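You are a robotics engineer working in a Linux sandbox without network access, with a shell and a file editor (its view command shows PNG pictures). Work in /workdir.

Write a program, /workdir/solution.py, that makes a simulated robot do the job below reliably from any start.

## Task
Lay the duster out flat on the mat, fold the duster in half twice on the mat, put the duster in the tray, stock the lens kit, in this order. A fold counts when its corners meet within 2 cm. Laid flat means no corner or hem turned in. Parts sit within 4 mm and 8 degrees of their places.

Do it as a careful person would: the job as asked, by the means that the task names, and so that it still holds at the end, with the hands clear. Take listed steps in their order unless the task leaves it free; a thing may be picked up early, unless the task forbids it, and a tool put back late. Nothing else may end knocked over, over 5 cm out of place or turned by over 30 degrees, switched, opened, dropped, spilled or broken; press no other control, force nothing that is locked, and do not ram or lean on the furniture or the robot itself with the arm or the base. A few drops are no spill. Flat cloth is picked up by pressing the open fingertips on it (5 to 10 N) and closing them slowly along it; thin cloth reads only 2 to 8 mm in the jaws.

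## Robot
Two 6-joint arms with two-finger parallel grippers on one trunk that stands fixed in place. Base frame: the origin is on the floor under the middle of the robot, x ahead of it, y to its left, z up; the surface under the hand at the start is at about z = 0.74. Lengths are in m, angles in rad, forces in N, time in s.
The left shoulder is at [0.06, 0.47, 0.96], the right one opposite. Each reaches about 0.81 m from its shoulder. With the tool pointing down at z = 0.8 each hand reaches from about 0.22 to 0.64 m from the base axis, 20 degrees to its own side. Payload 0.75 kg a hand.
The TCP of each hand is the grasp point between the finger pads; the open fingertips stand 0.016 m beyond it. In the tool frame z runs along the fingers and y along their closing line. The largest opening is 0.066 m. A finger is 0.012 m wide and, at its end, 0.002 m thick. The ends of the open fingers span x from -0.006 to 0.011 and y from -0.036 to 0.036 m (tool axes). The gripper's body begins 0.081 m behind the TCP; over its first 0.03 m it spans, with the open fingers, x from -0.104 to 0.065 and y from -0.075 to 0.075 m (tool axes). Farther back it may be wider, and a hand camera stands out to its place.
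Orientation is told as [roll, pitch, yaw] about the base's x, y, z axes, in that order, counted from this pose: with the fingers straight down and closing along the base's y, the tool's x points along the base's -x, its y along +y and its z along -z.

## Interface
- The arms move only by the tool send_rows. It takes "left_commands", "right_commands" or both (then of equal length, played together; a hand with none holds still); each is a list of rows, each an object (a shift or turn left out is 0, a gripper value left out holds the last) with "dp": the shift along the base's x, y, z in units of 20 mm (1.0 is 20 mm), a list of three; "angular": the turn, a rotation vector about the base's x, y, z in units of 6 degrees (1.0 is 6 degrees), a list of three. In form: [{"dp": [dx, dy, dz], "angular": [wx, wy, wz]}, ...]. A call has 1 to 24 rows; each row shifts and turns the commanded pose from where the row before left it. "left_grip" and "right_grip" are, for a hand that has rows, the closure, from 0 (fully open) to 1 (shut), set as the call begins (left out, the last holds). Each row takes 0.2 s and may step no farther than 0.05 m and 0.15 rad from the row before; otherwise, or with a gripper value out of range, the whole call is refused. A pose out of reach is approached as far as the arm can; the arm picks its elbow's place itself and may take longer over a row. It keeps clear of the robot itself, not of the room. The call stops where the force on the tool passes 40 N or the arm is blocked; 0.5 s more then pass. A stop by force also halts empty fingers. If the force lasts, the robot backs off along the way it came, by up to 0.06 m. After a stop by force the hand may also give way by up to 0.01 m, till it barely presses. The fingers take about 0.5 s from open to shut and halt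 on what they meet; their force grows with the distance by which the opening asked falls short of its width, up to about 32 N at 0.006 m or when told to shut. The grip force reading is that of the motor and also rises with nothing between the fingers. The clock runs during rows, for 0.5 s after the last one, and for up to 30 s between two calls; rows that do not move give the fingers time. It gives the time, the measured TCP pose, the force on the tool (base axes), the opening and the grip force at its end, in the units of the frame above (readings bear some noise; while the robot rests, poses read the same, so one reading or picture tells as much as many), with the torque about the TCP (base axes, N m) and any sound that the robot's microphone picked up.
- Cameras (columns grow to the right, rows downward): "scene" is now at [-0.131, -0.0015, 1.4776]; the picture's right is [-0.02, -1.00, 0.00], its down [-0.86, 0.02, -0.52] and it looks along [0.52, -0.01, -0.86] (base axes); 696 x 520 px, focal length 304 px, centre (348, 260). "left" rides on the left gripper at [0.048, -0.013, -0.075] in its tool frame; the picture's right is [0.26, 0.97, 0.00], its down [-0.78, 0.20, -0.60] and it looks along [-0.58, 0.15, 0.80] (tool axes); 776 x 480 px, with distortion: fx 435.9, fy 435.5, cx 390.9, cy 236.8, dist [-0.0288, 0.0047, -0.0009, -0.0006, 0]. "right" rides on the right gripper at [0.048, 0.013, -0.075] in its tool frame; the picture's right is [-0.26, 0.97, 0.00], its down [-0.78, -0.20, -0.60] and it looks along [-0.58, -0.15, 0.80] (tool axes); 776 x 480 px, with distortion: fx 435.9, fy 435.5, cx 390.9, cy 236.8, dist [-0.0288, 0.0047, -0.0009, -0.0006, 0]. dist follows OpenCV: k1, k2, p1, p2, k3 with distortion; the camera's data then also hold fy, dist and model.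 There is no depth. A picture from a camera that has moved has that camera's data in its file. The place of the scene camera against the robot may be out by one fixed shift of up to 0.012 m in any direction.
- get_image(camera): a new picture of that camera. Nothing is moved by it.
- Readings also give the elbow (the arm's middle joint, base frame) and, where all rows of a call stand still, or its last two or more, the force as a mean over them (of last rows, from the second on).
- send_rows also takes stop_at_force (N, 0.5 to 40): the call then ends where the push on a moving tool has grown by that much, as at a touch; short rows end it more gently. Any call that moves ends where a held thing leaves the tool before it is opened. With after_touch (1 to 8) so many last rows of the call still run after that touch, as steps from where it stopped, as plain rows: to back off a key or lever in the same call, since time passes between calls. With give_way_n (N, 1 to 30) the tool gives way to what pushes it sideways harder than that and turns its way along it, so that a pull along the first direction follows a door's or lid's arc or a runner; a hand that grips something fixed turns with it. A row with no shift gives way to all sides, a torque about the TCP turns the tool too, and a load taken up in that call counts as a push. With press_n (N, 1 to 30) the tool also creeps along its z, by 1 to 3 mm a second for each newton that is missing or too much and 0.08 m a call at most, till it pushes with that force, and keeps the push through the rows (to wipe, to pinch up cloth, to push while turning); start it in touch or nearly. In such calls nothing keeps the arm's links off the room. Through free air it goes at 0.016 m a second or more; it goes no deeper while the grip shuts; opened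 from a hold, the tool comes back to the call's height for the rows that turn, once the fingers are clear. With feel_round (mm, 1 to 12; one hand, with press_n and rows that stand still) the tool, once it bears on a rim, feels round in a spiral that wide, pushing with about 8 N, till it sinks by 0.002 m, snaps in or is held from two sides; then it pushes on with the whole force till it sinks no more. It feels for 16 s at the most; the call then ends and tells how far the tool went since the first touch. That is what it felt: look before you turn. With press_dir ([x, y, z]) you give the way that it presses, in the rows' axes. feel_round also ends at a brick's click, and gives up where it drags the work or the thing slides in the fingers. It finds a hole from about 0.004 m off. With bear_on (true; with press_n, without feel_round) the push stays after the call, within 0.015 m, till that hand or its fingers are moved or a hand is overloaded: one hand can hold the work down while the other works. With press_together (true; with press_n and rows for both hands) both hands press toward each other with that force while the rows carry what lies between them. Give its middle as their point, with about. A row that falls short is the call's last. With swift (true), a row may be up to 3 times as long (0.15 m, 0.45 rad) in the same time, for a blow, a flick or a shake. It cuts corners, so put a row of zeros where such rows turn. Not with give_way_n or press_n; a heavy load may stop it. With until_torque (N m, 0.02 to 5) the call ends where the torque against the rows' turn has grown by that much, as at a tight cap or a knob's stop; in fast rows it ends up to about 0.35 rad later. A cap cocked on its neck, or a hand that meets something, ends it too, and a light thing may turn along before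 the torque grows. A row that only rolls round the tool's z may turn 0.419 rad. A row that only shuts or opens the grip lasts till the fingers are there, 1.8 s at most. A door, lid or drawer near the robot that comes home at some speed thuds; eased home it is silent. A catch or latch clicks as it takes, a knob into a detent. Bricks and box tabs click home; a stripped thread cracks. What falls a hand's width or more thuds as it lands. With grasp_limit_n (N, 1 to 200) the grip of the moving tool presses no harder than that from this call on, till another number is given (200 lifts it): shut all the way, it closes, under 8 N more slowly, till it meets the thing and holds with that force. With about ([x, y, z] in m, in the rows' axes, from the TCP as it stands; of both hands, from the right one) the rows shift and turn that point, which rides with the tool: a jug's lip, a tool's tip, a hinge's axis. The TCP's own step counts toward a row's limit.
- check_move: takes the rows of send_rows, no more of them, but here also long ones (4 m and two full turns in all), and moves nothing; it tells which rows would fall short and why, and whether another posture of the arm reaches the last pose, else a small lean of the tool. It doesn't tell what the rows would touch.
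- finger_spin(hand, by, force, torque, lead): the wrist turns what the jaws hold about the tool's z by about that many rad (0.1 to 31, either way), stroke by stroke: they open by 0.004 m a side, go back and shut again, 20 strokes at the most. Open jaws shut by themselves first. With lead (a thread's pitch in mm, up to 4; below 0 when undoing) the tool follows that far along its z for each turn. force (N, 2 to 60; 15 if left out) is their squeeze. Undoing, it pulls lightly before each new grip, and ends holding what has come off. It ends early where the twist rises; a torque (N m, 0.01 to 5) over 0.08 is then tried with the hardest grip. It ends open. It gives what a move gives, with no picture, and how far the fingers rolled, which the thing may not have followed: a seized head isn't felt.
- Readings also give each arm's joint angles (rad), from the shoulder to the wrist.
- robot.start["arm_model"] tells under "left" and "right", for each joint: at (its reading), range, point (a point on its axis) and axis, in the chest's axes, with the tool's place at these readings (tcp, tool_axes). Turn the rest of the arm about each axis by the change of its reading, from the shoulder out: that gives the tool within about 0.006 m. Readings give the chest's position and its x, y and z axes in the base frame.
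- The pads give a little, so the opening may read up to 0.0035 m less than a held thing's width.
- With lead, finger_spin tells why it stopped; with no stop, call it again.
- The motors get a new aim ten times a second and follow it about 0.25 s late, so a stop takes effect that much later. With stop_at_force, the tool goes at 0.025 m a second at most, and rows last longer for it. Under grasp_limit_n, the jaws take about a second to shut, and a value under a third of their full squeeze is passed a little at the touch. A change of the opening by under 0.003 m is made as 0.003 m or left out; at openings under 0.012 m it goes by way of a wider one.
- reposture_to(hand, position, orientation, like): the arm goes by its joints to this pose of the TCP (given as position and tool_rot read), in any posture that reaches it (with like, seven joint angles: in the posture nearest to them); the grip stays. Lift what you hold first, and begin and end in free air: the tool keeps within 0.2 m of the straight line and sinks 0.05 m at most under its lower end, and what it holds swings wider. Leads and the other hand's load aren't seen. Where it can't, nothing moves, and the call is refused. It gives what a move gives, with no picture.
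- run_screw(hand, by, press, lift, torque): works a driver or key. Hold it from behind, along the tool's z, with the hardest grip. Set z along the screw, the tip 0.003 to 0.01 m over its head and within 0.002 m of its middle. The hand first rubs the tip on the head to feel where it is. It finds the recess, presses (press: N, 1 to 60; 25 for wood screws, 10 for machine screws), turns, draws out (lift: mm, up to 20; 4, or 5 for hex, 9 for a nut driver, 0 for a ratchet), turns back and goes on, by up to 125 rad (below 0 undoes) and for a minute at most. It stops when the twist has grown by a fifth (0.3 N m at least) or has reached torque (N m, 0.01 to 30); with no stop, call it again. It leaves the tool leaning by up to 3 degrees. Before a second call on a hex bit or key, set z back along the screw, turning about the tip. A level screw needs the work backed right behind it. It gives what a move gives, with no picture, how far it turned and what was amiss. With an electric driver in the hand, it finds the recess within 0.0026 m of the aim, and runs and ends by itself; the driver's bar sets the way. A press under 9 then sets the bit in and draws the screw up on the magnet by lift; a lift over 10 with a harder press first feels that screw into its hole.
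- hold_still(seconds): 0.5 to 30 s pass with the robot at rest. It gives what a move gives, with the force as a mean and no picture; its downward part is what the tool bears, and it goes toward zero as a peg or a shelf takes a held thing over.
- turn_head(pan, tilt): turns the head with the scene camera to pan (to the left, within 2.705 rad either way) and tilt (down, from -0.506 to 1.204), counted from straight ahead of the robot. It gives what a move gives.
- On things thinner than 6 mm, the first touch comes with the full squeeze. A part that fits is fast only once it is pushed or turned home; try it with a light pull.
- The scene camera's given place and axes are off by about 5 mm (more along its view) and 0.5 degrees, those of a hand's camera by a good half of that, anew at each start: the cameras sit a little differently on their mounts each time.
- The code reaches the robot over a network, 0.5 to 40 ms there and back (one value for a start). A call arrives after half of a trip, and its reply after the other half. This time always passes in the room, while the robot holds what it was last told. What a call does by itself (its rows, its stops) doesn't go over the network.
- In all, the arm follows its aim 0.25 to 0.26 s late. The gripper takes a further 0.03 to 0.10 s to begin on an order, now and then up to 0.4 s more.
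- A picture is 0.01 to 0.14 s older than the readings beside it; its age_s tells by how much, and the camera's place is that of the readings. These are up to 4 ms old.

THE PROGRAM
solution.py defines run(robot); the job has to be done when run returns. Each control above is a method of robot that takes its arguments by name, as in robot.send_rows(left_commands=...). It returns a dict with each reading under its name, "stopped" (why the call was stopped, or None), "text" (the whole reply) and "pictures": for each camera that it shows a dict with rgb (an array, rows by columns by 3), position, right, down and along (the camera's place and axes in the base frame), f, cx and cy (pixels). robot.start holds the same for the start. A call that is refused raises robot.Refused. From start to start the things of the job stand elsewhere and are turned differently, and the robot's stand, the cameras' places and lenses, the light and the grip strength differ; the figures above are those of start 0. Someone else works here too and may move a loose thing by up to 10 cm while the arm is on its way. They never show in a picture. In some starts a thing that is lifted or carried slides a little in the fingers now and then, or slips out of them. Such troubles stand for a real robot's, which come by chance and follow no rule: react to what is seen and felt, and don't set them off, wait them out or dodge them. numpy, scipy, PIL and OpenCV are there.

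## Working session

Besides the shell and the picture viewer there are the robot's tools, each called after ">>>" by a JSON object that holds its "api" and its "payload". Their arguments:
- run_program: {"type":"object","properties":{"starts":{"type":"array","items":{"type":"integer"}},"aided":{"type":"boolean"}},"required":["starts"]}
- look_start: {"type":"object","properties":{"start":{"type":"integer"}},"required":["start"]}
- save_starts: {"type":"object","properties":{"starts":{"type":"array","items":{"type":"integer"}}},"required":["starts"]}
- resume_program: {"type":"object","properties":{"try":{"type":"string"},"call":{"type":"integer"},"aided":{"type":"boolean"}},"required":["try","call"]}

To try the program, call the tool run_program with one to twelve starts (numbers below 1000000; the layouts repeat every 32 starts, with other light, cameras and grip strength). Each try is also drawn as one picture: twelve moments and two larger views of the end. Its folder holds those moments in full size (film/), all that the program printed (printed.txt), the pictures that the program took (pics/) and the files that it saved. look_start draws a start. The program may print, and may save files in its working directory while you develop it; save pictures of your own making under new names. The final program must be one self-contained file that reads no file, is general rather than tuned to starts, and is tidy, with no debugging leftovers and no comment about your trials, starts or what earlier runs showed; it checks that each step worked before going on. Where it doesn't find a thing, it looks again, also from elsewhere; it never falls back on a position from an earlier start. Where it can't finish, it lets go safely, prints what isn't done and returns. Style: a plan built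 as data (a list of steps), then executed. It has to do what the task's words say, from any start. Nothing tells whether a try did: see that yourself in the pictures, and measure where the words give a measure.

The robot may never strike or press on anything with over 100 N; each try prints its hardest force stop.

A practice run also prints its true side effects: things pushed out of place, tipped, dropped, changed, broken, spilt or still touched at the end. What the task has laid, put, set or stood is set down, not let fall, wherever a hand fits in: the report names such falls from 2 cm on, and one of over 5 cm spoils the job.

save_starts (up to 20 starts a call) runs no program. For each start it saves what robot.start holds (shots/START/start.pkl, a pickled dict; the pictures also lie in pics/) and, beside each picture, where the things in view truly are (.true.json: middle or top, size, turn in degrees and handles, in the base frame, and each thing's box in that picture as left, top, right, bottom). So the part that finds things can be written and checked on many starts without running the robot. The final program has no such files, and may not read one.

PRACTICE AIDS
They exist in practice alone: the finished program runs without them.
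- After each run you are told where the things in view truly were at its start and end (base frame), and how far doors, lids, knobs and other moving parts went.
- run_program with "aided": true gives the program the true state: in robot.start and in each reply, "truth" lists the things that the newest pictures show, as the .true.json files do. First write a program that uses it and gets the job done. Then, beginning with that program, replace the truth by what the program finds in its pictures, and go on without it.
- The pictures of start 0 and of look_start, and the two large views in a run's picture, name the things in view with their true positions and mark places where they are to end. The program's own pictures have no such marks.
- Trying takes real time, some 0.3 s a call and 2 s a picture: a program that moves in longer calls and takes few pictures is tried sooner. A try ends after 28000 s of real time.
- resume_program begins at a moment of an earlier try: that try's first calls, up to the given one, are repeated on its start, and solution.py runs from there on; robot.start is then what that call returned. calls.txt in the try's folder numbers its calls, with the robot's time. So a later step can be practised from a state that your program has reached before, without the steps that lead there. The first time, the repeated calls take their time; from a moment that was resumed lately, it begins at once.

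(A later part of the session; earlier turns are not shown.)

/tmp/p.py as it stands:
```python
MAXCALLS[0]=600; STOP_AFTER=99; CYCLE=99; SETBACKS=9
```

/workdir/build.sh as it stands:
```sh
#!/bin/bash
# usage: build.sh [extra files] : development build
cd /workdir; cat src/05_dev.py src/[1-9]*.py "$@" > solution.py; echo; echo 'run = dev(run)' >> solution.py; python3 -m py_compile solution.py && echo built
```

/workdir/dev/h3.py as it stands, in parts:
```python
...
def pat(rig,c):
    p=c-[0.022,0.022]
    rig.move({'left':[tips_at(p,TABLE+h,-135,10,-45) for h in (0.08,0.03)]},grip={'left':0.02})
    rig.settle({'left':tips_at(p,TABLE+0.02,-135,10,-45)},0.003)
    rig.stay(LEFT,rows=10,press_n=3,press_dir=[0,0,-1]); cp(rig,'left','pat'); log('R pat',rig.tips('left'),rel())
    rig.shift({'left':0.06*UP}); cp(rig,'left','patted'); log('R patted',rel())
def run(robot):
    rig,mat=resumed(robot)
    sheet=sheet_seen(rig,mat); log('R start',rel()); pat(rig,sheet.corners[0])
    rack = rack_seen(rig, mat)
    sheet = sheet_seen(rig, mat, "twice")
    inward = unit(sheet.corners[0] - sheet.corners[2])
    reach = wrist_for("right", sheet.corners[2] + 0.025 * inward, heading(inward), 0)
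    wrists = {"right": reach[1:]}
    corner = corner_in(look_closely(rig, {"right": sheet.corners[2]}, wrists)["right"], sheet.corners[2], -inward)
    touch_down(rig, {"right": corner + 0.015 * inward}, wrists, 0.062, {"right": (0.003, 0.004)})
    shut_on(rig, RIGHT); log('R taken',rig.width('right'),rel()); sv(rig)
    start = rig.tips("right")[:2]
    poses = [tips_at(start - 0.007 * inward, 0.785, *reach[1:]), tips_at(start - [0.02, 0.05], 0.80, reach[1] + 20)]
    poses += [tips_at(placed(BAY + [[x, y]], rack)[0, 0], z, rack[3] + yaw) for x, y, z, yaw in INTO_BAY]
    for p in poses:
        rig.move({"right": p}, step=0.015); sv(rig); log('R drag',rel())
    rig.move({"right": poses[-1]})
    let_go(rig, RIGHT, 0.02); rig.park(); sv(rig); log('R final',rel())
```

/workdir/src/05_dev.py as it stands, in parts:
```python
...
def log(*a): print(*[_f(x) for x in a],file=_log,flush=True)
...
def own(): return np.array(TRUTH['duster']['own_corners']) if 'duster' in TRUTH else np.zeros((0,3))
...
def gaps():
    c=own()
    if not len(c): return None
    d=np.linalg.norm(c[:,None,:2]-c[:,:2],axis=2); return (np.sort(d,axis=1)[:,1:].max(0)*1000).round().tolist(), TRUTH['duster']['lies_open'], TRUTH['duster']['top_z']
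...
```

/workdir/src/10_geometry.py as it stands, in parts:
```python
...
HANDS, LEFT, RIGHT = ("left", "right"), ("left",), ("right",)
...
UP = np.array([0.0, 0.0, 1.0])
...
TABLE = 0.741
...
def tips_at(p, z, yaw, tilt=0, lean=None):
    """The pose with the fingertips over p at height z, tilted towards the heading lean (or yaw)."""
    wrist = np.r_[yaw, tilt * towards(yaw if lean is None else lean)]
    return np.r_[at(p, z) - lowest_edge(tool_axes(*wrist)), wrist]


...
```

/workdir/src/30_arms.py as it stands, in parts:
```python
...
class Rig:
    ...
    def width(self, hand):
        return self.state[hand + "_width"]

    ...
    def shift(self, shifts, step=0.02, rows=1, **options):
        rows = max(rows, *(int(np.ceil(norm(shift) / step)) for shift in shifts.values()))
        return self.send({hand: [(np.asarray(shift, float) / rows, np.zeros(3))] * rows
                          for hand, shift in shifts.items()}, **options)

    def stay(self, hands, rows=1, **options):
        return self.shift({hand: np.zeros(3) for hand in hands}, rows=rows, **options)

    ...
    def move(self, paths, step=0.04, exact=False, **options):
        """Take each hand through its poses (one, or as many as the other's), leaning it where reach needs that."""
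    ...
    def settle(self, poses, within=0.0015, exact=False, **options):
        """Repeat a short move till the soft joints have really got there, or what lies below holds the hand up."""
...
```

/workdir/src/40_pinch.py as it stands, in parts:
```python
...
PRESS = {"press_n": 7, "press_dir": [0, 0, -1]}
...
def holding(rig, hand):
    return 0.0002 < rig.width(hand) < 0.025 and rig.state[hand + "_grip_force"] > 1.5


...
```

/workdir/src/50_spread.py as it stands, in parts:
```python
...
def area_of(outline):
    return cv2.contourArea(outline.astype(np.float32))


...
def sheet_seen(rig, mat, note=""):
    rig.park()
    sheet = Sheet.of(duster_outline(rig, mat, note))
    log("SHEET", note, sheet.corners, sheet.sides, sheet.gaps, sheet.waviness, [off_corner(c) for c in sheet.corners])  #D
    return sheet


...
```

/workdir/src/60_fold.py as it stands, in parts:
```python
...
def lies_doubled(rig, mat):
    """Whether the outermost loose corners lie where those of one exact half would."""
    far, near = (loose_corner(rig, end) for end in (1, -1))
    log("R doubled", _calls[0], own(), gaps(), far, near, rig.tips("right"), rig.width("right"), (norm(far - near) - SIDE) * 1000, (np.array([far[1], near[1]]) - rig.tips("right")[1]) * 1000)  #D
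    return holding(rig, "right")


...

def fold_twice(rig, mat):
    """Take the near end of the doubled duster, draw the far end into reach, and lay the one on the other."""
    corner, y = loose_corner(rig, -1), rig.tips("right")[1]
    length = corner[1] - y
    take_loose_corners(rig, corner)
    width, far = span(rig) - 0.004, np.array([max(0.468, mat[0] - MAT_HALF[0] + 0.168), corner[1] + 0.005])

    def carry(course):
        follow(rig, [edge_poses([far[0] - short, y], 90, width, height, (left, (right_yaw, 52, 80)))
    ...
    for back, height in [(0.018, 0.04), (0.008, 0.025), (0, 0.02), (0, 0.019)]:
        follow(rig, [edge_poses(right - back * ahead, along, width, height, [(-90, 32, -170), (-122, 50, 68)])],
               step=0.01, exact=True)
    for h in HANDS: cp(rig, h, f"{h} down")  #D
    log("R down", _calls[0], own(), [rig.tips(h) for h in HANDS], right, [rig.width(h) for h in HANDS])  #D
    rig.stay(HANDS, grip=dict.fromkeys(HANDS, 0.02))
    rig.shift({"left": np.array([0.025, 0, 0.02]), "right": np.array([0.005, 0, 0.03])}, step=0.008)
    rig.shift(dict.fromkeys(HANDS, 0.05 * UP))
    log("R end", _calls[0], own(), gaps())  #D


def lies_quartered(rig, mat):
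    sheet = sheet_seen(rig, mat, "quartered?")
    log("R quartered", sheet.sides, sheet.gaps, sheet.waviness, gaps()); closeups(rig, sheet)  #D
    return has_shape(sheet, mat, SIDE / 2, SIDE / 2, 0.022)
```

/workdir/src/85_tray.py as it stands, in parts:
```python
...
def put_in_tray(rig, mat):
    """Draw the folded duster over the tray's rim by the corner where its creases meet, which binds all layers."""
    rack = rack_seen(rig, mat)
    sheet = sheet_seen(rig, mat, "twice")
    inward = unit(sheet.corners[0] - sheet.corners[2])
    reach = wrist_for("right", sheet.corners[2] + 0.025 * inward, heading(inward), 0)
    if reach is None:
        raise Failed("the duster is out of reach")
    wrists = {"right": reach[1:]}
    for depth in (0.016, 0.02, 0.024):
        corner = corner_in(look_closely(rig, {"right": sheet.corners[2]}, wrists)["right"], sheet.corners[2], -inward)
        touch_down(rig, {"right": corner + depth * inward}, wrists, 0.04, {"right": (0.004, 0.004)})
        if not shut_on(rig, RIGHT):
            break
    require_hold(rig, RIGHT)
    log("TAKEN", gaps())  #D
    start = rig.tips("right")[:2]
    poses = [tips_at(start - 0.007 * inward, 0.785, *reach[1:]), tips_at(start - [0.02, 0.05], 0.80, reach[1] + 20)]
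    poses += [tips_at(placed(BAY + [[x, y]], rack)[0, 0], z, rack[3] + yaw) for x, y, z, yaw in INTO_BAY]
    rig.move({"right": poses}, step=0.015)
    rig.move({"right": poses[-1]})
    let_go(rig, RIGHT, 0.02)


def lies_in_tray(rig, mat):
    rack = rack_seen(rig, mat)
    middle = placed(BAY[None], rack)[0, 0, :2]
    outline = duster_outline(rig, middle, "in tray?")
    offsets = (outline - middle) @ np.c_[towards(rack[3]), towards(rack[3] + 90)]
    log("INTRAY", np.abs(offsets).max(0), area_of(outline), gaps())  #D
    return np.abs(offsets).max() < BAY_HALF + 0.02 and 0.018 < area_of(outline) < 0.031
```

```bash
cd /workdir; cat src/80_kit.py; ls runs | tail -30
```

```text
# ---------------------------------------------------------------- stocking the lens kit

OVER_PARTS, CARRYING = 0.89, 0.925
OUT_OF_SIGHT = (0.22, -0.52, 1.05, -10, 12, 0)
LOOKOUTS = [(0.25, -0.30, 0.98, 10, 12, 2), (0.42, -0.42, 0.96, 40, 10, 8), (0.40, -0.12, 0.96, -25, 10, -4)]
SEARCH = [np.zeros(2)] * 2 + [0.002 * towards(angle) for angle in (225, 135, 315, 45)]


def gripper_shape(opening):
    """Points on the fingers, the camera and the body, in the tool's frame."""
    fingers = [(x * (0.009 + 0.2 * back), side * (opening / 2 + y * (0.003 + 0.38 * back)), FINGERTIP - back)
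               for back in np.linspace(0, 0.097, 12) for side in (-1, 1) for x in (-1, 0, 1) for y in (0, 0.5, 1)]
    camera = [(0.068, y, -0.062) for y in np.linspace(-0.04, 0.04, 7)]
    body = [(x, y, -0.081) for x in np.linspace(-0.104, 0.065, 12) for y in np.linspace(-0.075, 0.075, 11)]
    return np.array(fingers + camera + body)


def clearance(pose, shape, others):
    """The least gap between the gripper and the standing parts, given as (part, foot)."""
    points = pose[:3] + shape @ tool_axes(*pose[3:]).T
    return min([np.maximum(norm(points[:, :2] - foot[:2], axis=1) - part.radius, points[:, 2] - foot[2] - part.height).min()
                for part, foot in others], default=np.inf)


def upright_grip(point, yaw, tilt):
    return np.r_[point, yaw, tilt * towards(yaw)]


def plan_grip(part, foot, hole, others):
    """The poses in which to take a part and to set it into its hole, with the same tilt."""
    def best_pose(point, tilt, opening):
        options, shape = [], gripper_shape(opening)
        for off in range(-70, 71, 10):
            pose = upright_grip(point, bearing("right", point) + off, tilt)
            if all(reachable("right", pose + np.r_[lift * UP, 0, 0, 0]) for lift in (0, 0.11)):
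                options.append((0.15 * abs(off) + 3000 * max(0, 0.014 - clearance(pose, shape, others)), pose))
        return min(options, key=lambda option: option[0], default=(np.inf, None))

    options = []
    for tilt in range(10, 51, 4):
        for grip in part.grips:
            one, take = best_pose(foot + grip * UP, tilt, opening_for(part))
            other, put = best_pose(at(hole, HOLE_FLOOR + grip), tilt, 2 * part.radius + 0.012)
            options.append((one + other + 0.4 * abs(tilt - 22) + 100 * grip, take, put))
    cost, take, put = min(options, key=lambda option: option[0])
    log("GRIP", part.name, cost, take, put, take is not None and (clearance(take, gripper_shape(opening_for(part)), others), clearance(put, gripper_shape(2 * part.radius + 0.012), others)))  #D
    if cost == np.inf:
        raise Failed(f"the {part.name} is out of reach")
    return take, put


def opening_for(part):
    return min(FULL_OPENING, 2 * part.radius + 0.026)


def raised(pose, z):
    return np.r_[pose[:2], z, pose[3:]]


def hop(rig, pose, over=OVER_PARTS, **options):
    """Take the right hand straight up, over the standing parts and straight down to a pose."""
    here = rig.pose("right")
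    rig.move({"right": [raised(here, max(here[2], over)), raised(pose, max(pose[2], over)), pose]}, **options)


def look_at(rig, point, wrist, standing, opening):
    """A view of a point below the fingertips, from as near as the standing parts allow."""
    for distance in np.arange(0.145, 0.4, 0.015):
        pose = np.r_[point - tool_axes(*wrist) @ ([0.048, 0.013, -0.075] + distance * np.array([-0.3, -0.07, 0.95])), wrist]
        if clearance(pose, gripper_shape(opening), standing) > 0.02:
            break
    hop(rig, pose, grip={"right": opening})
    rig.stay(RIGHT)
    return rig.look("right")


def take_stock(rig, mat, doubtful, again):
    """The rack's place and the parts' feet; again adds views from the hand to that of the head."""
    views = []
    for pose in LOOKOUTS[:3 * again]:
        hop(rig, np.array(pose), grip={"right": FULL_OPENING})
        views.append(rig.look("right"))
    hop(rig, np.array(OUT_OF_SIGHT), CARRYING)
    views.insert(0, rig.look("scene"))
    save("s", views[0].rgb[150:400, 380:660], scale=2)  #D
    for view in views:
        rack = find_rack(view, mat)
        if rack is not None:
            return rack, find_parts(views, rack, doubtful)
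    return None, {}


def held_part(rig, part, grip):
    """A view, and in it the foot and axis of the held part, which were last at grip in the tool's frame."""
    view, (p, axes) = rig.look("right"), rig.tool("right")
    squeeze = min(1, (rig.width("right") + 0.0013) / (2 * part.radius))
    foot, axis, quality = part_in(view, part, p + axes @ grip[0], axes @ grip[1], IN_HAND, squeeze)
    if quality < 0.47:
        foot, axis, quality = max((part_in(view, part, p + axes @ grip[0] + drop * UP, axes @ grip[1], 2.5 * IN_HAND, squeeze)
                                   for drop in (-0.014, -0.007, 0, 0.007)), key=lambda found: found[2])
    kp(view, part, foot, axis, f"held q{quality:.2f}")  #D
    return view, foot, axis


IN_HAND = np.array([0.002, 0.002, 0.002, 0.025, 0.025])
ON_TABLE = np.array([0.005, 0.005, 0.003, 0.008, 0.008])


def has_part(rig, part):
    return -0.011 < rig.width("right") - 2 * part.radius < 0.003 and rig.state["right_grip_force"] > 2


def take_part(rig, part, foot, pose):
    """Grip a standing part and lift it. Returns its foot and axis in the tool's frame, or None."""
    grip = pose[:3] - foot
    hop(rig, pose + np.r_[0.003 * UP, 0, 0, 0], step=0.025, grip={"right": opening_for(part)})
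    for _ in range(3):
        view = rig.look("right")
        foot, axis, quality = part_in(view, part, foot, UP, ON_TABLE)
        kp(view, part, foot, axis, f"at q{quality:.2f} {((foot + grip - rig.pose('right')[:3]) * 1000).round()}")  #D
        if quality < 0.33:
            return None
        if norm(foot + grip - rig.pose("right")[:3]) < 0.004:
            break
        rig.settle({"right": np.r_[foot + grip, pose[3:]]}, 0.0025)
    rig.stay(RIGHT, grip={"right": 0}, grasp_limit_n=part.squeeze)
    if not has_part(rig, part):
        rig.stay(RIGHT, grip={"right": opening_for(part)})
        return None
    p, axes = rig.tool("right")
    return (foot - p) @ axes * [1, 0, 1], axis @ axes * [1, 0, 1]


def sight_hole(rig, part, grip, rack):
    """The held part's grip and the rack's place, brought up to date by the hand's camera as far as it shows them."""
    view, foot, axis = held_part(rig, part, grip)
    p, axes = rig.tool("right")
    places = grid_round(rack, [0.015, 0.015, 0, 3], [0.0025, 0.0025, 1, 1.5])
    near, wide = (rack_in(view, guess, np.array([0.002, 0.002, 0.0012, 0.8]))
                  for guess in (rack, places[np.argmax(rack_match(view)(places, 0.002))]))
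    seen, quality = wide if wide[1] > near[1] + 0.015 else near
    log("SEAT", part.name, (hole_of(part, seen) - foot) * 1000, np.degrees(axis[:2]), near[1], wide[1], true_gap(part))  #D
    return ((foot - p) @ axes, axis @ axes), seen if quality > 0.125 else rack


def seat_part(rig, part, grip, rack, wrist):
    """Carry the held part to its hole and push it home, steering by the hand's camera. Returns its grip and if it is in."""
    hover = 0.011
    pose = np.r_[hole_of(part, rack) + 0.018 * UP - tool_axes(*wrist) @ grip[0], wrist]
    hop(rig, pose, CARRYING, step=0.03)
    aims = [-0.0008 * towards(bearing("right", pose)) + offset for offset in SEARCH]
    steered, lowered = 0, 0
    while aims and has_part(rig, part):
        grip, rack = sight_hole(rig, part, grip, rack)
        p, axes = rig.tool("right")
        gap = hole_of(part, rack) - p - axes @ grip[0]
        fix = gap + at(aims[0], hover)
        upright = np.cross(axes @ grip[1], UP)
        if gap[2] > 0.015:
            return grip, True
        if gap[2] > 0.002 and norm(gap[:2]) < 0.005 and lowered < 4:
            rig.shift({"right": (gap[2] - 0.02) * UP}, step=0.005)
            rig.stay(RIGHT, rows=4, **PRESS)
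            lowered += 1
        elif gap[2] > -0.0015 and (lowered or norm(fix[:2]) > 0.002) or lowered > 2:
            rig.shift({"right": (gap[2] + 0.027) * UP}, step=0.015)
            aims, steered, lowered = (aims[1:], 0, 0) if lowered or steered > 6 else (aims, steered + 1, 0)
        elif not lowered and steered < 7 and gap[2] <= -0.0015 and (
                norm(fix[:2]) > 0.0009 + 0.0002 * steered or fix[2] < -0.007 or norm(upright) > 0.045):
            upright *= norm(upright) > 0.035
            rig.swoop({"right": np.r_[upright, fix * [1, 1, 0.7] - np.cross(upright, axes @ grip[0])]}, 0.012)
            steered += 1
        else:
            rig.shift({"right": (gap[2] - 0.009) * UP}, step=0.005)
            lowered += 1
    return grip, False


def let_go_of(rig, part):
    rig.stay(RIGHT, grip={"right": 2 * part.radius + 0.012})
    rig.move({"right": raised(rig.pose("right"), OVER_PARTS)}, step=0.02)


def stand_on_table(rig, part, grip, foot, wrist):
    axes = tool_axes(*wrist)
    upright = np.cross(axes @ grip[1], UP)
    hop(rig, np.r_[foot + 0.012 * UP - turn(upright) @ axes @ grip[0], wrist], CARRYING, step=0.02)
    rig.send({"right": [(np.zeros(3), upright / 3)] * 3})
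    rig.stay(RIGHT, rows=8, **PRESS)
    let_go_of(rig, part)


def rack_from_near(rig, part, rack, wrist, standing):
    """The rack's place as seen from above a part's hole, or None."""
    view = look_at(rig, hole_of(part, rack), wrist, standing, 2 * part.radius + 0.012)
    places = grid_round(rack, [0.024, 0.024, 0, 4], [0.003, 0.003, 1, 2])
    rack, quality = rack_in(view, places[np.argmax(rack_match(view)(places, 0.003))], np.array([0.002, 0.002, 0.003, 1]))
    kr(view, rack, f"rack q{quality:.2f}")  #D
    return rack if quality > 0.2 else None


def part_from_near(rig, part, foot, wrist, standing):
    """The foot of a part as seen from above where it was taken to stand, or None."""
    view = look_at(rig, foot + 0.03 * UP, wrist, standing, FULL_OPENING)
    places = grid_round(foot, [0.04, 0.04, 0], [0.003, 0.003, 1])
    match = colour_match(view, part, places)
    seen, axis, quality = part_in(view, part, places[np.argmax(match)], UP, ON_TABLE)
    kp(view, part, seen, axis, f"see q{quality:.2f} m{match.max():.2f} {((seen - foot) * 1000).round()}")  #D
    return seen if quality > 0.3 else None


def stock(rig, mat, part):
    """Take a part from the table and stand it in its hole in the rack."""
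    doubtful = []
    for attempt in range(6):
        rack, feet = take_stock(rig, mat, doubtful, attempt > 2)
        if rack is None:
            continue
        foot = feet[part.name]
        if norm(foot - at(hole_of(part, rack), HOLE_FLOOR)) < 0.012:
            return
        standing = [(other, feet[other.name]) for other in KIT]
        take, put = plan_grip(part, foot, hole_of(part, rack), [other for other in standing if other[0] is not part])
        near_rack = rack_from_near(rig, part, rack, put[3:], standing)
        if near_rack is None:
            continue
        near_foot = part_from_near(rig, part, foot, take[3:], standing)
        if near_foot is None:
            doubtful = doubtful[-1:] + [(part.name, foot)]
            continue
        grip = take_part(rig, part, near_foot, take + np.r_[near_foot - foot, 0, 0, 0])
        moved = 0
        for _ in range(3 * (grip is not None)):
            grip, seated = seat_part(rig, part, grip, near_rack + moved, put[3:])
            if seated:
                return let_go_of(rig, part)
            if not has_part(rig, part):
                break
            now = take_stock(rig, mat, [], False)[0]
            moved = 0 if now is None else now - rack
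        if grip is not None and has_part(rig, part):
            stand_on_table(rig, part, grip, near_foot, take[3:])
    raise Failed(f"the {part.name} is not in its hole")


def is_stocked(rig, mat, part):
    rack, feet = take_stock(rig, mat, [], False)
    return rack is not None and norm(feet[part.name] - at(hole_of(part, rack), HOLE_FLOOR)) < 0.012
101_start41
101_start46
101_start49
101_start50
101_start51
101_start53
101_start62
102_start3
103_start3
104_start3
105_start3
106_start3
107_start3
108_start3
109_start3
110_start3
111_start3
112_start3
113_start3
114_start3
115_start3
116_start3
117_start3
118_start3
119_start3
120_start3
121_start3
122_start3
123_start3
124_start3
```

```bash
cd /workdir; python3 - <<'E'
import re
p='src/60_fold.py'; s=open(p).read()
s=s.replace('''    """Whether the outermost loose corners lie where those of one exact half would."""
''','''    """Whether the outermost loose corners lie where those of one exact half would."""
    if not holding(rig, "right"):
        return False
''')
s=s.replace('''    log("R end", _calls[0], own(), gaps())  #D
''','''    log("R end", _calls[0], own(), gaps())  #D
    pat(rig, sheet_seen(rig, mat).corners[0] - 0.022)
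''')
s=s.replace('''def fold_twice(rig, mat):''','''def pat(rig, spot):
    """Press the layers together lightly with the left hand."""
    above, over, near = (tips_at(spot, TABLE + height, -135, 10, -45) for height in (0.08, 0.03, 0.02))
    rig.move({"left": [above, over]}, grip={"left": 0.02})
    rig.settle({"left": near}, 0.003)
    rig.stay(LEFT, rows=10, **{**PRESS, "press_n": 3})
    rig.shift({"left": 0.06 * UP})


def fold_twice(rig, mat):''')
s=s.replace('''log("R quartered", sheet.sides, sheet.gaps, sheet.waviness, gaps())''','''log("R quartered", sheet.sides, sheet.gaps, sheet.waviness, gaps(), own())''')
open(p,'w').write(s)
p='src/85_tray.py'; s=open(p).read()
s=s.replace("(0.016, 0.02, 0.024)","(0.014, 0.017, 0.021)").replace('wrists, 0.04, {"right": (0.004, 0.004)})','wrists, 0.062, {"right": (0.003, 0.004)})')
s=s.replace('log("TAKEN", gaps())','log("R taken", rig.width("right"), gaps(), own())').replace('log("INTRAY", np.abs(offsets).max(0), area_of(outline), gaps())','log("R intray", np.abs(offsets).max(0), area_of(outline), gaps(), own())')
open(p,'w').write(s)
E
cat dev/f3.py; grep -E "calibrated|OFFSETS|ROUND|TROUBLE|STEP|SQUARE|DRAW|SHEET" runs/101_start41/log.txt | cut -c1-260 | head -90
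```

```text
import sys,glob,re,ast,numpy as np
def lists(l):
    m=re.search(r'\[\[[-\d\., \[\]]+?\]\]',l)
    c=np.array(ast.literal_eval(m.group(0))) if m else None
    return c if c is not None and c.shape==(4,3) else None
def mm(v): return '('+','.join(str(int(round(x*1000))) for x in v)+')'
verbose=len(sys.argv)>2
for d in sorted(glob.glob(f'/workdir/runs/{sys.argv[1]}_start*')):
    out=[d.split('start')[1]]; step=''; ids=None
    for l in open(d+'/log.txt'):
        w=l.split(); c=lists(l) if '[[' in l and l.startswith(('SLACK','R ','BARE','SHUT','HUNG','DOWN')) else None
        if l.startswith('STEP'): step=l
        if l.startswith('DONE lay'): out.append(f'\n flat@{re.findall(r" (\d+) ",l)[0]}')
        if l.startswith('SLACK'):
            o=np.argsort(c[:,0]); T=sorted(o[:2],key=lambda i:-c[i,1]); B=sorted(o[2:],key=lambda i:-c[i,1]); ids=[T[0],B[0],B[1],T[1]]  # Tfar Bfar Bnear Tnear
        if c is not None and ids: Tf,Bf,Bn,Tn=c[ids]
        if c is not None and ids and (l.startswith('R FOLD1') or l.startswith('R EVEN') or l.startswith('BARE')):
            tag='F1' if 'FOLD1' in l else f'e{w[2]}:{float(w[3])*1000:.0f}' if 'EVEN' in l else f'bare:{float(w[3])*1000:.0f}'
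            t=mm((Tf-Bf)[:2])+mm((Tn-Bn)[:2]); out.append(tag+(t if t!=locals().get('last') else '')); last=t
        if 'again' in step and ids:
            if l.startswith('BARE'): c0=c[ids]
            if l.startswith('SHUT'): out.append(f'{w[2][0]}w{float(w[3])*1000:.1f}/{w[4]}'); shut=c[ids]-c0
            if l.startswith('HUNG') and verbose and c is not None: out.append('\n     shut '+' '.join(mm(v[:2]) for v in shut)+'  hung '+' '.join(mm(v-Bn) for v in (Tf,Bf,Tn)))
            if l.startswith('DOWN') and verbose and c is not None: out.append('down '+' '.join(mm((v-Bn)[:2]) for v in (Tf,Bf,Tn)))
            if l.startswith('R end') or l.startswith('R TIDY'): out.append(f'\n     {w[1]} Tf'+mm(Tf-[*Bn[:2],0.741])+' Bf'+mm(Bf-[*Bn[:2],0.741])+' Tn'+mm((Tn-Bn)[:2])+' max %d'%(np.linalg.norm(c[:,None,:2]-c[:,:2],axis=2).max()*1000))
        if l.startswith('TROUBLE'): out.append('!'+' '.join(w[1:7]))
        if l.startswith('FAILED'): out.append('FAILED:'+w[4])
    print(*out)
OFFSETS [[0.568, -1.394, -5.816], [2.181, 1.986, -3.948]]
calibrated [0.513, 0.091] [[[0.33, 0.2, -0.11], [-15.5, 3.7, -0.1]], ['left', [0.03, -0.12, 0.04, 0.58, 0.92, -1.8], [0.8, -1.2, -6.0]], ['right', [-1.52, -0.5, 0.26, 5.02, 0.15, 2.67], [3.9, 2.6, -4.0]]] rms px 0.414 [155, 154, 171, 153, 171, 163, 152]
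STEP lay the duster out flat 16.4 15
ROUND 16.4 15 [] 0
ROUND 38.5 34 ['left'] 0
ROUND 66.8 54 ['right'] 0
ROUND 88.6 71 ['left', 'right'] 0
ROUND 109.2 84 [] 0
ROUND 138.0 106 ['left', 'right'] 1
ROUND 148.6 113 ['left'] 1
ROUND 176.3 134 ['right'] 0
ROUND 197.6 150 ['left', 'right'] 0
ROUND 227.5 171 ['left', 'right'] 0
ROUND 250.4 183 [] 0
ROUND 277.9 204 ['left'] 0
ROUND 348.5 270 ['left', 'right'] 0
ROUND 382.3 293 ['left', 'right'] 0
ROUND 392.8 300 ['left'] 0
ROUND 420.0 320 ['right'] 0
ROUND 448.7 340 ['left'] 0
ROUND 468.7 355 ['left', 'right'] 0
ROUND 504.5 379 ['left', 'right'] 0
ROUND 524.4 390 [] 0
ROUND 550.0 408 ['left', 'right'] 1
ROUND 571.5 420 [] 1
SQUARE 0.3058 [0.202, 0.149] [[0.315, -0.075], [0.312, 0.235]] 0.9872
DRAW [[0.188, -0.02], [0.133, -0.036]]
DRAW [[-0.0, 0.004], [0.001, -0.007]]
SHEET flat? [[0.652, 0.245], [0.641, -0.073], [0.324, -0.065], [0.334, 0.233]] [0.318, 0.317, 0.298, 0.319] [0.009, 0.002, 0.013, 0.007] 0.0093 [[3, 8], [0, 4], [1, 11], [2, 17]]
ROUND 597.6 438 [] 1
ROUND 617.6 454 ['left', 'right'] 2
ROUND 627.5 461 ['right'] 2
ROUND 656.1 481 ['left'] 0
ROUND 749.4 557 [] 0
ROUND 773.6 574 ['left'] 0
ROUND 804.4 594 ['right'] 0
```

```bash
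cd /workdir; python3 dev/m.py 101_start41 8 240 v; cat dev/m.py; grep -E "calibrated|OFFSETS" runs/101_start62/log.txt | cut -c1-400
```

```text
import sys,glob,os,re
from PIL import Image, ImageDraw
# m.py run cols width prefixes [first last] : montage in shooting order; cols=0 gives one row per start
run,cols,w,pre=sys.argv[1],int(sys.argv[2]),int(sys.argv[3]),sys.argv[4].split(',')
lo,hi=(int(sys.argv[5]),int(sys.argv[6])) if len(sys.argv)>5 else (0,999)
ds=[d for r in run.split(',') for d in sorted(glob.glob('/workdir/runs/'+(r+'_*' if '_' not in r else r.replace('_','_start'))),key=lambda d:int(d.split('start')[1]))]
num=lambda f:int(f[-7:-4])
rows=[sorted([f for p in pre for f in glob.glob(f'{d}/{p}_[0-9][0-9][0-9].png') if lo<=num(f)<=hi],key=num) for d in ds]
if cols: rows=[r[i:i+cols] for r in rows for i in range(0,len(r),cols)]
rows=[r for r in rows if r]
def load(f):
    im=Image.open(f).convert('RGB'); im=im.resize((w,int(im.size[1]*w/im.size[0])),Image.LANCZOS)
    ImageDraw.Draw(im).text((3,2),f.split('start')[1].replace('/',' ')[:-4],fill=(255,0,255)); return im
ims=[[load(f) for f in r] for r in rows]; hs=[max(i.size[1] for i in r) for r in ims]
W=Image.new('RGB',(w*max(map(len,rows)),sum(hs)))
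for y,r in enumerate(ims):
    for x,im in enumerate(r): W.paste(im,(x*w,sum(hs[:y])))
W.save('/workdir/pics/a.png'); print(W.size)
OFFSETS [[0.08, -0.565, -3.804], [1.414, 1.691, -3.924]]
calibrated [0.469, 0.283] [[[-0.28, 0.03, -0.07], [-3.6, -10.8, 0.8]], ['left', [0.6, -0.05, -0.28, -3.27, -1.06, 0.62], [0.6, -1.1, -3.8]], ['right', [0.54, 0.34, 0.23, -3.82, -0.16, 2.64], [2.2, 1.8, -4.0]]] rms px 0.5512 [164, 160, 168, 160, 170, 169, 162]Traceback (most recent call last):
  File "/workdir/dev/m.py", line 15, in <module>
    W=Image.new('RGB',(w*max(map(len,rows)),sum(hs)))
                         ~~~^^^^^^^^^^^^^^^
ValueError: max() iterable argument is empty
```

```bash
cd /workdir; cp -r src /tmp/src_bak_l; echo "MAXCALLS[0]=500; STOP_AFTER=4; CYCLE=99; SETBACKS=9" > /tmp/p.py; ./build.sh /tmp/p.py
```

```text
built
```

>>> {"api": "run_program", "payload": {"starts": [52,54,55,56,57,58,59,60,61,63,40,41], "aided": true}}

```text
start 52: the program ran to its end; ended at 528 s after 371 calls; force stops 0; side effects: none; picture: runs/125_start52/film.png
truly, at the start (base frame, m): duster middle [0.378, 0.142, 0.759], its own corners [[0.37, 0.231, 0.741], [0.42, 0.151, 0.741], [0.394, -0.003, 0.741], [0.316, 0.123, 0.776]], 19% lying open; mat top [0.463, 0.189, 0.741], turned -90.0 degrees; tray top [0.403, -0.136, 0.744], turned -90.0 degrees; lens spray bottle middle [0.655, -0.171, 0.788], turned -108.0 degrees; lens brush middle [0.522, -0.287, 0.79], turned -94.0 degrees; air blower middle [0.566, -0.349, 0.79], turned -21.0 degrees; swab tube middle [0.385, -0.322, 0.78], turned -90.0 degrees; tray middle [0.435, -0.136, 0.752], turned -90.0 degrees
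truly, at the end (base frame, m): duster middle [0.406, -0.135, 0.749], its own corners [[0.328, -0.071, 0.746], [0.325, -0.069, 0.745], [0.321, -0.073, 0.747], [0.325, -0.066, 0.748]], 24% lying open; mat top [0.463, 0.189, 0.741], turned -90.0 degrees; tray top [0.403, -0.136, 0.744], turned -90.0 degrees; lens spray bottle middle [0.655, -0.171, 0.788], turned -108.0 degrees; lens brush middle [0.522, -0.287, 0.79], turned -94.0 degrees; air blower middle [0.566, -0.349, 0.79], turned -21.0 degrees; swab tube middle [0.385, -0.322, 0.78], turned -90.0 degrees; thumb nut middle [0.348, 0.534, 0.747], turned -90.0 degrees; thumb nut middle [0.423, 0.534, 0.747], turned -90.0 degrees; thumb nut middle [0.383, 0.599, 0.747], turned -90.0 degrees; screw terminal middle [0.323, 0.684, 0.756], turned -90.0 degrees; screw terminal middle [0.323, 0.716, 0.756], turned -90.0 degrees; supply module middle [0.473, 0.644, 0.761], turned -95.0 degrees; clamp bar middle [0.538, 0.539, 0.744], turned 0.0 degrees

start 54: the program ran to its end; ended at 378 s after 287 calls; force stops 0; side effects: none; picture: runs/125_start54/film.png
truly, at the start (base frame, m): duster middle [0.457, 0.241, 0.758], its own corners [[0.449, 0.321, 0.741], [0.485, 0.245, 0.743], [0.456, 0.104, 0.742], [0.416, 0.242, 0.761]], 17% lying open; mat top [0.463, 0.189, 0.741], turned -90.0 degrees; tray top [0.403, -0.136, 0.744], turned -90.0 degrees; lens spray bottle middle [0.636, -0.139, 0.788], turned 148.0 degrees; lens brush middle [0.656, -0.24, 0.79], turned -103.0 degrees; air blower middle [0.312, -0.326, 0.79], turned 130.0 degrees; swab tube middle [0.46, -0.285, 0.78], turned -65.0 degrees; tray middle [0.435, -0.136, 0.752], turned -90.0 degrees
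truly, at the end (base frame, m): duster middle [0.41, -0.132, 0.751], its own corners [[0.342, -0.061, 0.745], [0.34, -0.052, 0.755], [0.336, -0.054, 0.747], [0.342, -0.062, 0.746]], 24% lying open; mat top [0.463, 0.189, 0.741], turned -90.0 degrees; tray top [0.403, -0.136, 0.744], turned -90.0 degrees; lens spray bottle middle [0.636, -0.139, 0.788], turned 148.0 degrees; lens brush middle [0.656, -0.24, 0.79], turned -103.0 degrees; air blower middle [0.312, -0.326, 0.79], turned 130.0 degrees; swab tube middle [0.46, -0.285, 0.78], turned -65.0 degrees; thumb nut middle [0.348, 0.534, 0.747], turned -90.0 degrees; thumb nut middle [0.423, 0.534, 0.747], turned -90.0 degrees; thumb nut middle [0.383, 0.599, 0.747], turned -90.0 degrees; screw terminal middle [0.323, 0.684, 0.756], turned -90.0 degrees; screw terminal middle [0.323, 0.716, 0.756], turned -90.0 degrees; supply module middle [0.473, 0.644, 0.761], turned -95.0 degrees; clamp bar middle [0.538, 0.539, 0.744], turned 0.0 degrees

start 55: the program ran to its end; ended at 332 s after 249 calls; force stops 0; side effects: none; picture: runs/125_start55/film.png
truly, at the start (base frame, m): duster middle [0.445, 0.129, 0.763], its own corners [[0.374, 0.195, 0.741], [0.45, 0.163, 0.741], [0.53, 0.025, 0.743], [0.449, 0.133, 0.792]], 19% lying open; mat top [0.463, 0.139, 0.741], turned -90.0 degrees; tray top [0.403, -0.186, 0.744], turned -90.0 degrees; lens spray bottle middle [0.507, -0.349, 0.788], turned 103.0 degrees; lens brush middle [0.518, -0.397, 0.79], turned -114.0 degrees; air blower middle [0.67, -0.334, 0.79], turned 48.0 degrees; swab tube middle [0.296, -0.348, 0.78], turned -128.0 degrees; tray middle [0.435, -0.186, 0.752], turned -90.0 degrees
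truly, at the end (base frame, m): duster middle [0.408, -0.194, 0.751], its own corners [[0.334, -0.116, 0.745], [0.333, -0.125, 0.747], [0.338, -0.126, 0.748], [0.338, -0.129, 0.75]], 23% lying open; mat top [0.463, 0.139, 0.741], turned -90.0 degrees; tray top [0.403, -0.191, 0.744], turned -89.0 degrees; lens spray bottle middle [0.507, -0.349, 0.788], turned 103.0 degrees; lens brush middle [0.518, -0.397, 0.79], turned -114.0 degrees; air blower middle [0.67, -0.334, 0.79], turned 48.0 degrees; swab tube middle [0.296, -0.348, 0.78], turned -128.0 degrees; thumb nut middle [0.348, 0.484, 0.747], turned -90.0 degrees; thumb nut middle [0.383, 0.549, 0.747], turned -90.0 degrees; thumb nut middle [0.423, 0.484, 0.747], turned -90.0 degrees; screw terminal middle [0.323, 0.634, 0.756], turned -90.0 degrees; screw terminal middle [0.323, 0.666, 0.756], turned -90.0 degrees; supply module middle [0.473, 0.594, 0.761], turned -95.0 degrees; clamp bar middle [0.538, 0.489, 0.744], turned 0.0 degrees

start 56: the program ran to its end; ended at 658 s after 499 calls; force stops 0; side effects: lens cloth is still touched; picture: runs/125_start56/film.png
truly, at the start (base frame, m): duster middle [0.452, 0.032, 0.758], its own corners [[0.412, 0.108, 0.741], [0.479, 0.064, 0.744], [0.509, -0.092, 0.745], [0.405, -0.002, 0.758]], 19% lying open; mat top [0.513, 0.089, 0.741], turned -90.0 degrees; tray top [0.453, -0.236, 0.744], turned -90.0 degrees; lens spray bottle middle [0.387, -0.427, 0.788], turned -139.0 degrees; lens brush middle [0.633, -0.421, 0.79], turned -105.0 degrees; air blower middle [0.695, -0.317, 0.79], turned -176.0 degrees; swab tube middle [0.315, -0.45, 0.78], turned 139.0 degrees; tray middle [0.485, -0.236, 0.752], turned -90.0 degrees
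truly, at the end (base frame, m): duster middle [0.397, 0.075, 1.21], its own corners [[0.436, 0.006, 1.14], [0.354, 0.096, 1.4], [0.382, 0.108, 1.136], [0.386, 0.087, 1.008]], 14% lying open; mat top [0.513, 0.089, 0.741], turned -90.0 degrees; tray top [0.453, -0.236, 0.744], turned -90.0 degrees; lens spray bottle middle [0.387, -0.427, 0.788], turned -139.0 degrees; lens brush middle [0.633, -0.421, 0.79], turned -105.0 degrees; air blower middle [0.695, -0.317, 0.79], turned -176.0 degrees; swab tube middle [0.315, -0.45, 0.78], turned 139.0 degrees; tray middle [0.485, -0.236, 0.752], turned -90.0 degrees
the duster's edge is not where it was
EXC

start 57: the program ran to its end; ended at 396 s after 286 calls; force stops 0; side effects: none; picture: runs/125_start57/film.png
truly, at the start (base frame, m): duster middle [0.433, 0.112, 0.762], its own corners [[0.385, 0.183, 0.741], [0.458, 0.138, 0.753], [0.542, 0.027, 0.741], [0.413, 0.1, 0.798]], 19% lying open; tray top [0.403, -0.236, 0.744], turned -90.0 degrees; lens spray bottle middle [0.344, -0.417, 0.788], turned 123.0 degrees; lens brush middle [0.474, -0.38, 0.79], turned -116.0 degrees; air blower middle [0.419, -0.406, 0.79], turned 169.0 degrees; swab tube middle [0.544, -0.415, 0.78], turned 122.0 degrees; tray middle [0.435, -0.236, 0.752], turned -90.0 degrees
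truly, at the end (base frame, m): duster middle [0.418, -0.255, 0.752], its own corners [[0.324, -0.185, 0.745], [0.494, -0.318, 0.758], [0.335, -0.174, 0.751], [0.317, -0.187, 0.753]], 24% lying open; mat top [0.463, 0.089, 0.741], turned -90.0 degrees; tray top [0.403, -0.236, 0.744], turned -90.0 degrees; lens spray bottle middle [0.344, -0.417, 0.788], turned 123.0 degrees; lens brush middle [0.474, -0.38, 0.79], turned -116.0 degrees; air blower middle [0.419, -0.406, 0.79], turned 169.0 degrees; swab tube middle [0.544, -0.415, 0.78], turned 122.0 degrees; thumb nut middle [0.348, 0.434, 0.747], turned -90.0 degrees; screw terminal middle [0.323, 0.584, 0.756], turned -90.0 degrees; thumb nut middle [0.383, 0.499, 0.747], turned -90.0 degrees; screw terminal middle [0.323, 0.616, 0.756], turned -90.0 degrees; thumb nut middle [0.423, 0.434, 0.747], turned -90.0 degrees; supply module middle [0.473, 0.544, 0.761], turned -95.0 degrees; clamp bar middle [0.538, 0.439, 0.744], turned 0.0 degrees; backup battery middle [0.573, 0.544, 0.761], turned -86.0 degrees

start 58: the program ran to its end; ended at 684 s after 499 calls; force stops 0; side effects: lens cloth is still touched; picture: runs/125_start58/film.png
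truly, at the start (base frame, m): duster middle [0.511, 0.167, 0.758], its own corners [[0.461, 0.227, 0.741], [0.529, 0.16, 0.741], [0.6, 0.066, 0.742], [0.491, 0.135, 0.745]], 18% lying open; mat top [0.463, 0.189, 0.741], turned -90.0 degrees; tray top [0.403, -0.136, 0.744], turned -90.0 degrees; lens spray bottle middle [0.436, -0.295, 0.788], turned 12.0 degrees; lens brush middle [0.609, -0.235, 0.79], turned -124.0 degrees; air blower middle [0.516, -0.336, 0.79], turned -64.0 degrees; swab tube middle [0.356, -0.3, 0.78], turned -133.0 degrees; tray middle [0.435, -0.136, 0.752], turned -90.0 degrees
truly, at the end (base frame, m): duster middle [0.387, 0.074, 1.256], its own corners [[0.4, 0.084, 1.087], [0.436, 0.04, 1.089], [0.353, 0.121, 1.35], [0.345, 0.075, 1.36]], 9% lying open; mat top [0.463, 0.189, 0.741], turned -90.0 degrees; tray top [0.403, -0.136, 0.744], turned -90.0 degrees; lens spray bottle middle [0.436, -0.295, 0.788], turned 12.0 degrees; air blower middle [0.516, -0.336, 0.79], turned -64.0 degrees; swab tube middle [0.356, -0.3, 0.78], turned -133.0 degrees; tray middle [0.435, -0.136, 0.752], turned -90.0 degrees
EXC

start 59: the program ran to its end; ended at 353 s after 274 calls; force stops 0; side effects: none; picture: runs/125_start59/film.png
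truly, at the start (base frame, m): duster middle [0.39, 0.224, 0.757], its own corners [[0.392, 0.308, 0.741], [0.442, 0.24, 0.743], [0.385, 0.079, 0.743], [0.336, 0.228, 0.741]], 19% lying open; mat top [0.463, 0.189, 0.741], turned -90.0 degrees; tray top [0.403, -0.136, 0.744], turned -90.0 degrees; lens spray bottle middle [0.518, -0.297, 0.788], turned 110.0 degrees; lens brush middle [0.589, -0.335, 0.79], turned -111.0 degrees; air blower middle [0.657, -0.151, 0.79], turned -4.0 degrees; swab tube middle [0.309, -0.306, 0.78], turned 140.0 degrees; tray middle [0.435, -0.136, 0.752], turned -90.0 degrees
truly, at the end (base frame, m): duster middle [0.41, -0.136, 0.751], its own corners [[0.336, -0.067, 0.745], [0.338, -0.06, 0.747], [0.347, -0.041, 0.749], [0.328, -0.086, 0.745]], 25% lying open; mat top [0.463, 0.189, 0.741], turned -90.0 degrees; tray top [0.403, -0.136, 0.744], turned -90.0 degrees; lens spray bottle middle [0.518, -0.297, 0.788], turned 110.0 degrees; lens brush middle [0.589, -0.335, 0.79], turned -111.0 degrees; air blower middle [0.657, -0.151, 0.79], turned -4.0 degrees; swab tube middle [0.309, -0.306, 0.78], turned 140.0 degrees; thumb nut middle [0.348, 0.534, 0.747], turned -90.0 degrees; thumb nut middle [0.423, 0.534, 0.747], turned -90.0 degrees; thumb nut middle [0.383, 0.599, 0.747], turned -90.0 degrees; screw terminal middle [0.323, 0.684, 0.756], turned -90.0 degrees; screw terminal middle [0.323, 0.716, 0.756], turned -90.0 degrees; supply module middle [0.473, 0.644, 0.761], turned -95.0 degrees; clamp bar middle [0.538, 0.539, 0.744], turned 0.0 degrees

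start 60: the program ran to its end; ended at 513 s after 372 calls; force stops 0; side effects: none; picture: runs/125_start60/film.png
truly, at the start (base frame, m): duster middle [0.495, 0.142, 0.764], its own corners [[0.42, 0.209, 0.741], [0.493, 0.184, 0.742], [0.571, 0.03, 0.742], [0.481, 0.126, 0.793]], 16% lying open; tray top [0.403, -0.136, 0.744], turned -90.0 degrees; lens spray bottle middle [0.397, -0.317, 0.788], turned -159.0 degrees; lens brush middle [0.641, -0.306, 0.79], turned -73.0 degrees; air blower middle [0.659, -0.178, 0.79], turned -102.0 degrees; swab tube middle [0.325, -0.307, 0.78], turned 21.0 degrees; tray middle [0.435, -0.136, 0.752], turned -90.0 degrees
truly, at the end (base frame, m): duster middle [0.42, -0.138, 0.748], its own corners [[0.34, -0.084, 0.745], [0.336, -0.07, 0.752], [0.34, -0.055, 0.758], [0.34, -0.087, 0.746]], 27% lying open; mat top [0.463, 0.189, 0.741], turned -90.0 degrees; tray top [0.424, -0.137, 0.744], turned -93.0 degrees; lens spray bottle middle [0.397, -0.317, 0.788], turned -159.0 degrees; lens brush middle [0.641, -0.306, 0.79], turned -73.0 degrees; air blower middle [0.659, -0.178, 0.79], turned -102.0 degrees; swab tube middle [0.325, -0.307, 0.78], turned 21.0 degrees; thumb nut middle [0.348, 0.534, 0.747], turned -90.0 degrees; thumb nut middle [0.423, 0.534, 0.747], turned -90.0 degrees; thumb nut middle [0.383, 0.599, 0.747], turned -90.0 degrees; screw terminal middle [0.323, 0.684, 0.756], turned -90.0 degrees; screw terminal middle [0.323, 0.716, 0.756], turned -90.0 degrees; supply module middle [0.473, 0.644, 0.761], turned -95.0 degrees; clamp bar middle [0.538, 0.539, 0.744], turned 0.0 degrees

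start 61: the program ran to its end; ended at 676 s after 499 calls; force stops 0; side effects: lens cloth is still touched; picture: runs/125_start61/film.png
truly, at the start (base frame, m): duster middle [0.509, 0.107, 0.762], its own corners [[0.49, 0.201, 0.741], [0.527, 0.114, 0.741], [0.505, -0.035, 0.743], [0.593, 0.094, 0.741]], 20% lying open; mat top [0.463, 0.089, 0.741], turned -90.0 degrees; tray top [0.403, -0.236, 0.744], turned -90.0 degrees; lens spray bottle middle [0.307, -0.397, 0.788], turned 54.0 degrees; lens brush middle [0.617, -0.385, 0.79], turned -65.0 degrees; air blower middle [0.716, -0.402, 0.79], turned -13.0 degrees; swab tube middle [0.458, -0.396, 0.78], turned -45.0 degrees; tray middle [0.435, -0.236, 0.752], turned -90.0 degrees
truly, at the end (base frame, m): duster middle [0.432, 0.162, 0.753], its own corners [[0.585, 0.22, 0.752], [0.583, 0.224, 0.746], [0.272, 0.23, 0.751], [0.28, 0.228, 0.749]], 42% lying open; mat top [0.463, 0.089, 0.741], turned -90.0 degrees; tray top [0.403, -0.236, 0.744], turned -90.0 degrees; lens spray bottle middle [0.307, -0.397, 0.788], turned 54.0 degrees; lens brush middle [0.617, -0.385, 0.79], turned -65.0 degrees; air blower middle [0.716, -0.402, 0.79], turned -13.0 degrees; thumb nut middle [0.348, 0.434, 0.747], turned -90.0 degrees; clamp bar middle [0.538, 0.439, 0.744], turned 0.0 degrees; screw terminal middle [0.323, 0.584, 0.756], turned -90.0 degrees; screw terminal middle [0.323, 0.616, 0.756], turned -90.0 degrees; tray middle [0.435, -0.236, 0.752], turned -90.0 degrees; backup battery middle [0.573, 0.544, 0.761], turned -86.0 degrees
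EXC

start 63: the program ran to its end; ended at 353 s after 263 calls; force stops 0; side effects: none; picture: runs/125_start63/film.png
truly, at the start (base frame, m): duster middle [0.482, 0.063, 0.763], its own corners [[0.461, 0.143, 0.741], [0.503, 0.068, 0.741], [0.48, -0.075, 0.741], [0.495, 0.09, 0.794]], 17% lying open; mat top [0.513, 0.089, 0.741], turned -90.0 degrees; tray top [0.453, -0.236, 0.744], turned -90.0 degrees; lens spray bottle middle [0.759, -0.42, 0.788], turned 125.0 degrees; lens brush middle [0.596, -0.441, 0.79], turned -115.0 degrees; air blower middle [0.334, -0.438, 0.79], turned -134.0 degrees; swab tube middle [0.549, -0.434, 0.78], turned 133.0 degrees; tray middle [0.485, -0.236, 0.752], turned -90.0 degrees
truly, at the end (base frame, m): duster middle [0.454, -0.24, 0.75], its own corners [[0.378, -0.177, 0.745], [0.38, -0.177, 0.746], [0.375, -0.181, 0.745], [0.375, -0.169, 0.746]], 24% lying open; mat top [0.513, 0.089, 0.741], turned -90.0 degrees; tray top [0.453, -0.236, 0.744], turned -90.0 degrees; lens spray bottle middle [0.759, -0.42, 0.788], turned 125.0 degrees; lens brush middle [0.596, -0.441, 0.79], turned -115.0 degrees; air blower middle [0.334, -0.438, 0.79], turned -134.0 degrees; swab tube middle [0.549, -0.434, 0.78], turned 133.0 degrees; thumb nut middle [0.398, 0.434, 0.747], turned -90.0 degrees; thumb nut middle [0.433, 0.499, 0.747], turned -90.0 degrees; screw terminal middle [0.373, 0.616, 0.756], turned -90.0 degrees; thumb nut middle [0.473, 0.434, 0.747], turned -90.0 degrees; supply module middle [0.523, 0.544, 0.761], turned -95.0 degrees

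start 40: the program ran to its end; ended at 700 s after 499 calls; force stops 0; side effects: lens cloth is still touched; picture: runs/125_start40/film.png
truly, at the start (base frame, m): duster middle [0.472, 0.224, 0.763], its own corners [[0.415, 0.292, 0.741], [0.485, 0.228, 0.746], [0.571, 0.125, 0.741], [0.444, 0.181, 0.741]], 19% lying open; mat top [0.513, 0.239, 0.741], turned -90.0 degrees; tray top [0.453, -0.086, 0.744], turned -90.0 degrees; lens spray bottle middle [0.515, -0.266, 0.788], turned -111.0 degrees; lens brush middle [0.654, -0.163, 0.79], turned -60.0 degrees; air blower middle [0.416, -0.238, 0.79], turned 22.0 degrees; swab tube middle [0.533, -0.32, 0.78], turned -174.0 degrees; tray middle [0.485, -0.086, 0.752], turned -90.0 degrees
truly, at the end (base frame, m): duster middle [0.356, 0.224, 0.724], its own corners [[0.263, 0.388, 0.664], [0.517, 0.362, 0.745], [0.488, 0.073, 0.741], [0.278, 0.08, 0.627]], 69% lying open; mat top [0.513, 0.239, 0.741], turned -90.0 degrees; lens spray bottle middle [0.515, -0.266, 0.788], turned -111.0 degrees; lens brush middle [0.654, -0.163, 0.79], turned -60.0 degrees; air blower middle [0.416, -0.238, 0.79], turned 22.0 degrees; swab tube middle [0.533, -0.32, 0.78], turned -174.0 degrees; tray middle [0.485, -0.087, 0.752], turned -90.0 degrees; thumb nut middle [0.473, 0.584, 0.747], turned -90.0 degrees; clamp bar middle [0.588, 0.589, 0.744], turned 0.0 degrees; thumb nut middle [0.398, 0.584, 0.747], turned -90.0 degrees; thumb nut middle [0.433, 0.649, 0.747], turned -90.0 degrees; supply module middle [0.523, 0.694, 0.761], turned -95.0 degrees; backup battery middle [0.623, 0.694, 0.761], turned -86.0 degrees; leaflet middle [0.85, 0.001, 0.873], turned -86.0 degrees; screw terminal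 middle [0.373, 0.734, 0.756], turned -90.0 degrees; lens wipe carton middle [0.933, 0.349, 0.757], turned -87.0 degrees
EXC

start 41: the program ran to its end; ended at 378 s after 283 calls; force stops 0; side effects: none; picture: runs/125_start41/film.png
truly, at the start (base frame, m): duster middle [0.536, 0.074, 0.763], its own corners [[0.495, 0.157, 0.741], [0.557, 0.097, 0.753], [0.559, -0.057, 0.742], [0.603, 0.064, 0.741]], 17% lying open; mat top [0.513, 0.089, 0.741], turned -90.0 degrees; tray top [0.453, -0.236, 0.744], turned -90.0 degrees; lens spray bottle middle [0.34, -0.385, 0.788], turned -128.0 degrees; lens brush middle [0.706, -0.423, 0.79], turned -57.0 degrees; air blower middle [0.59, -0.414, 0.79], turned -75.0 degrees; swab tube middle [0.459, -0.435, 0.78], turned 20.0 degrees; tray middle [0.485, -0.236, 0.752], turned -90.0 degrees; thumb nut middle [0.398, 0.434, 0.747], turned -90.0 degrees
truly, at the end (base frame, m): duster middle [0.454, -0.238, 0.749], its own corners [[0.372, -0.172, 0.745], [0.372, -0.184, 0.754], [0.374, -0.166, 0.753], [0.371, -0.177, 0.749]], 25% lying open; mat top [0.513, 0.089, 0.741], turned -90.0 degrees; tray top [0.453, -0.236, 0.744], turned -90.0 degrees; lens spray bottle middle [0.34, -0.385, 0.788], turned -128.0 degrees; lens brush middle [0.706, -0.423, 0.79], turned -57.0 degrees; air blower middle [0.59, -0.414, 0.79], turned -75.0 degrees; swab tube middle [0.459, -0.435, 0.78], turned 20.0 degrees; thumb nut middle [0.398, 0.434, 0.747], turned -90.0 degrees; screw terminal middle [0.373, 0.584, 0.756], turned -90.0 degrees; thumb nut middle [0.433, 0.499, 0.747], turned -90.0 degrees; screw terminal middle [0.373, 0.616, 0.756], turned -90.0 degrees; thumb nut middle [0.473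, 0.434, 0.747], turned -90.0 degrees; supply module middle [0.523, 0.544, 0.761], turned -95.0 degrees
```

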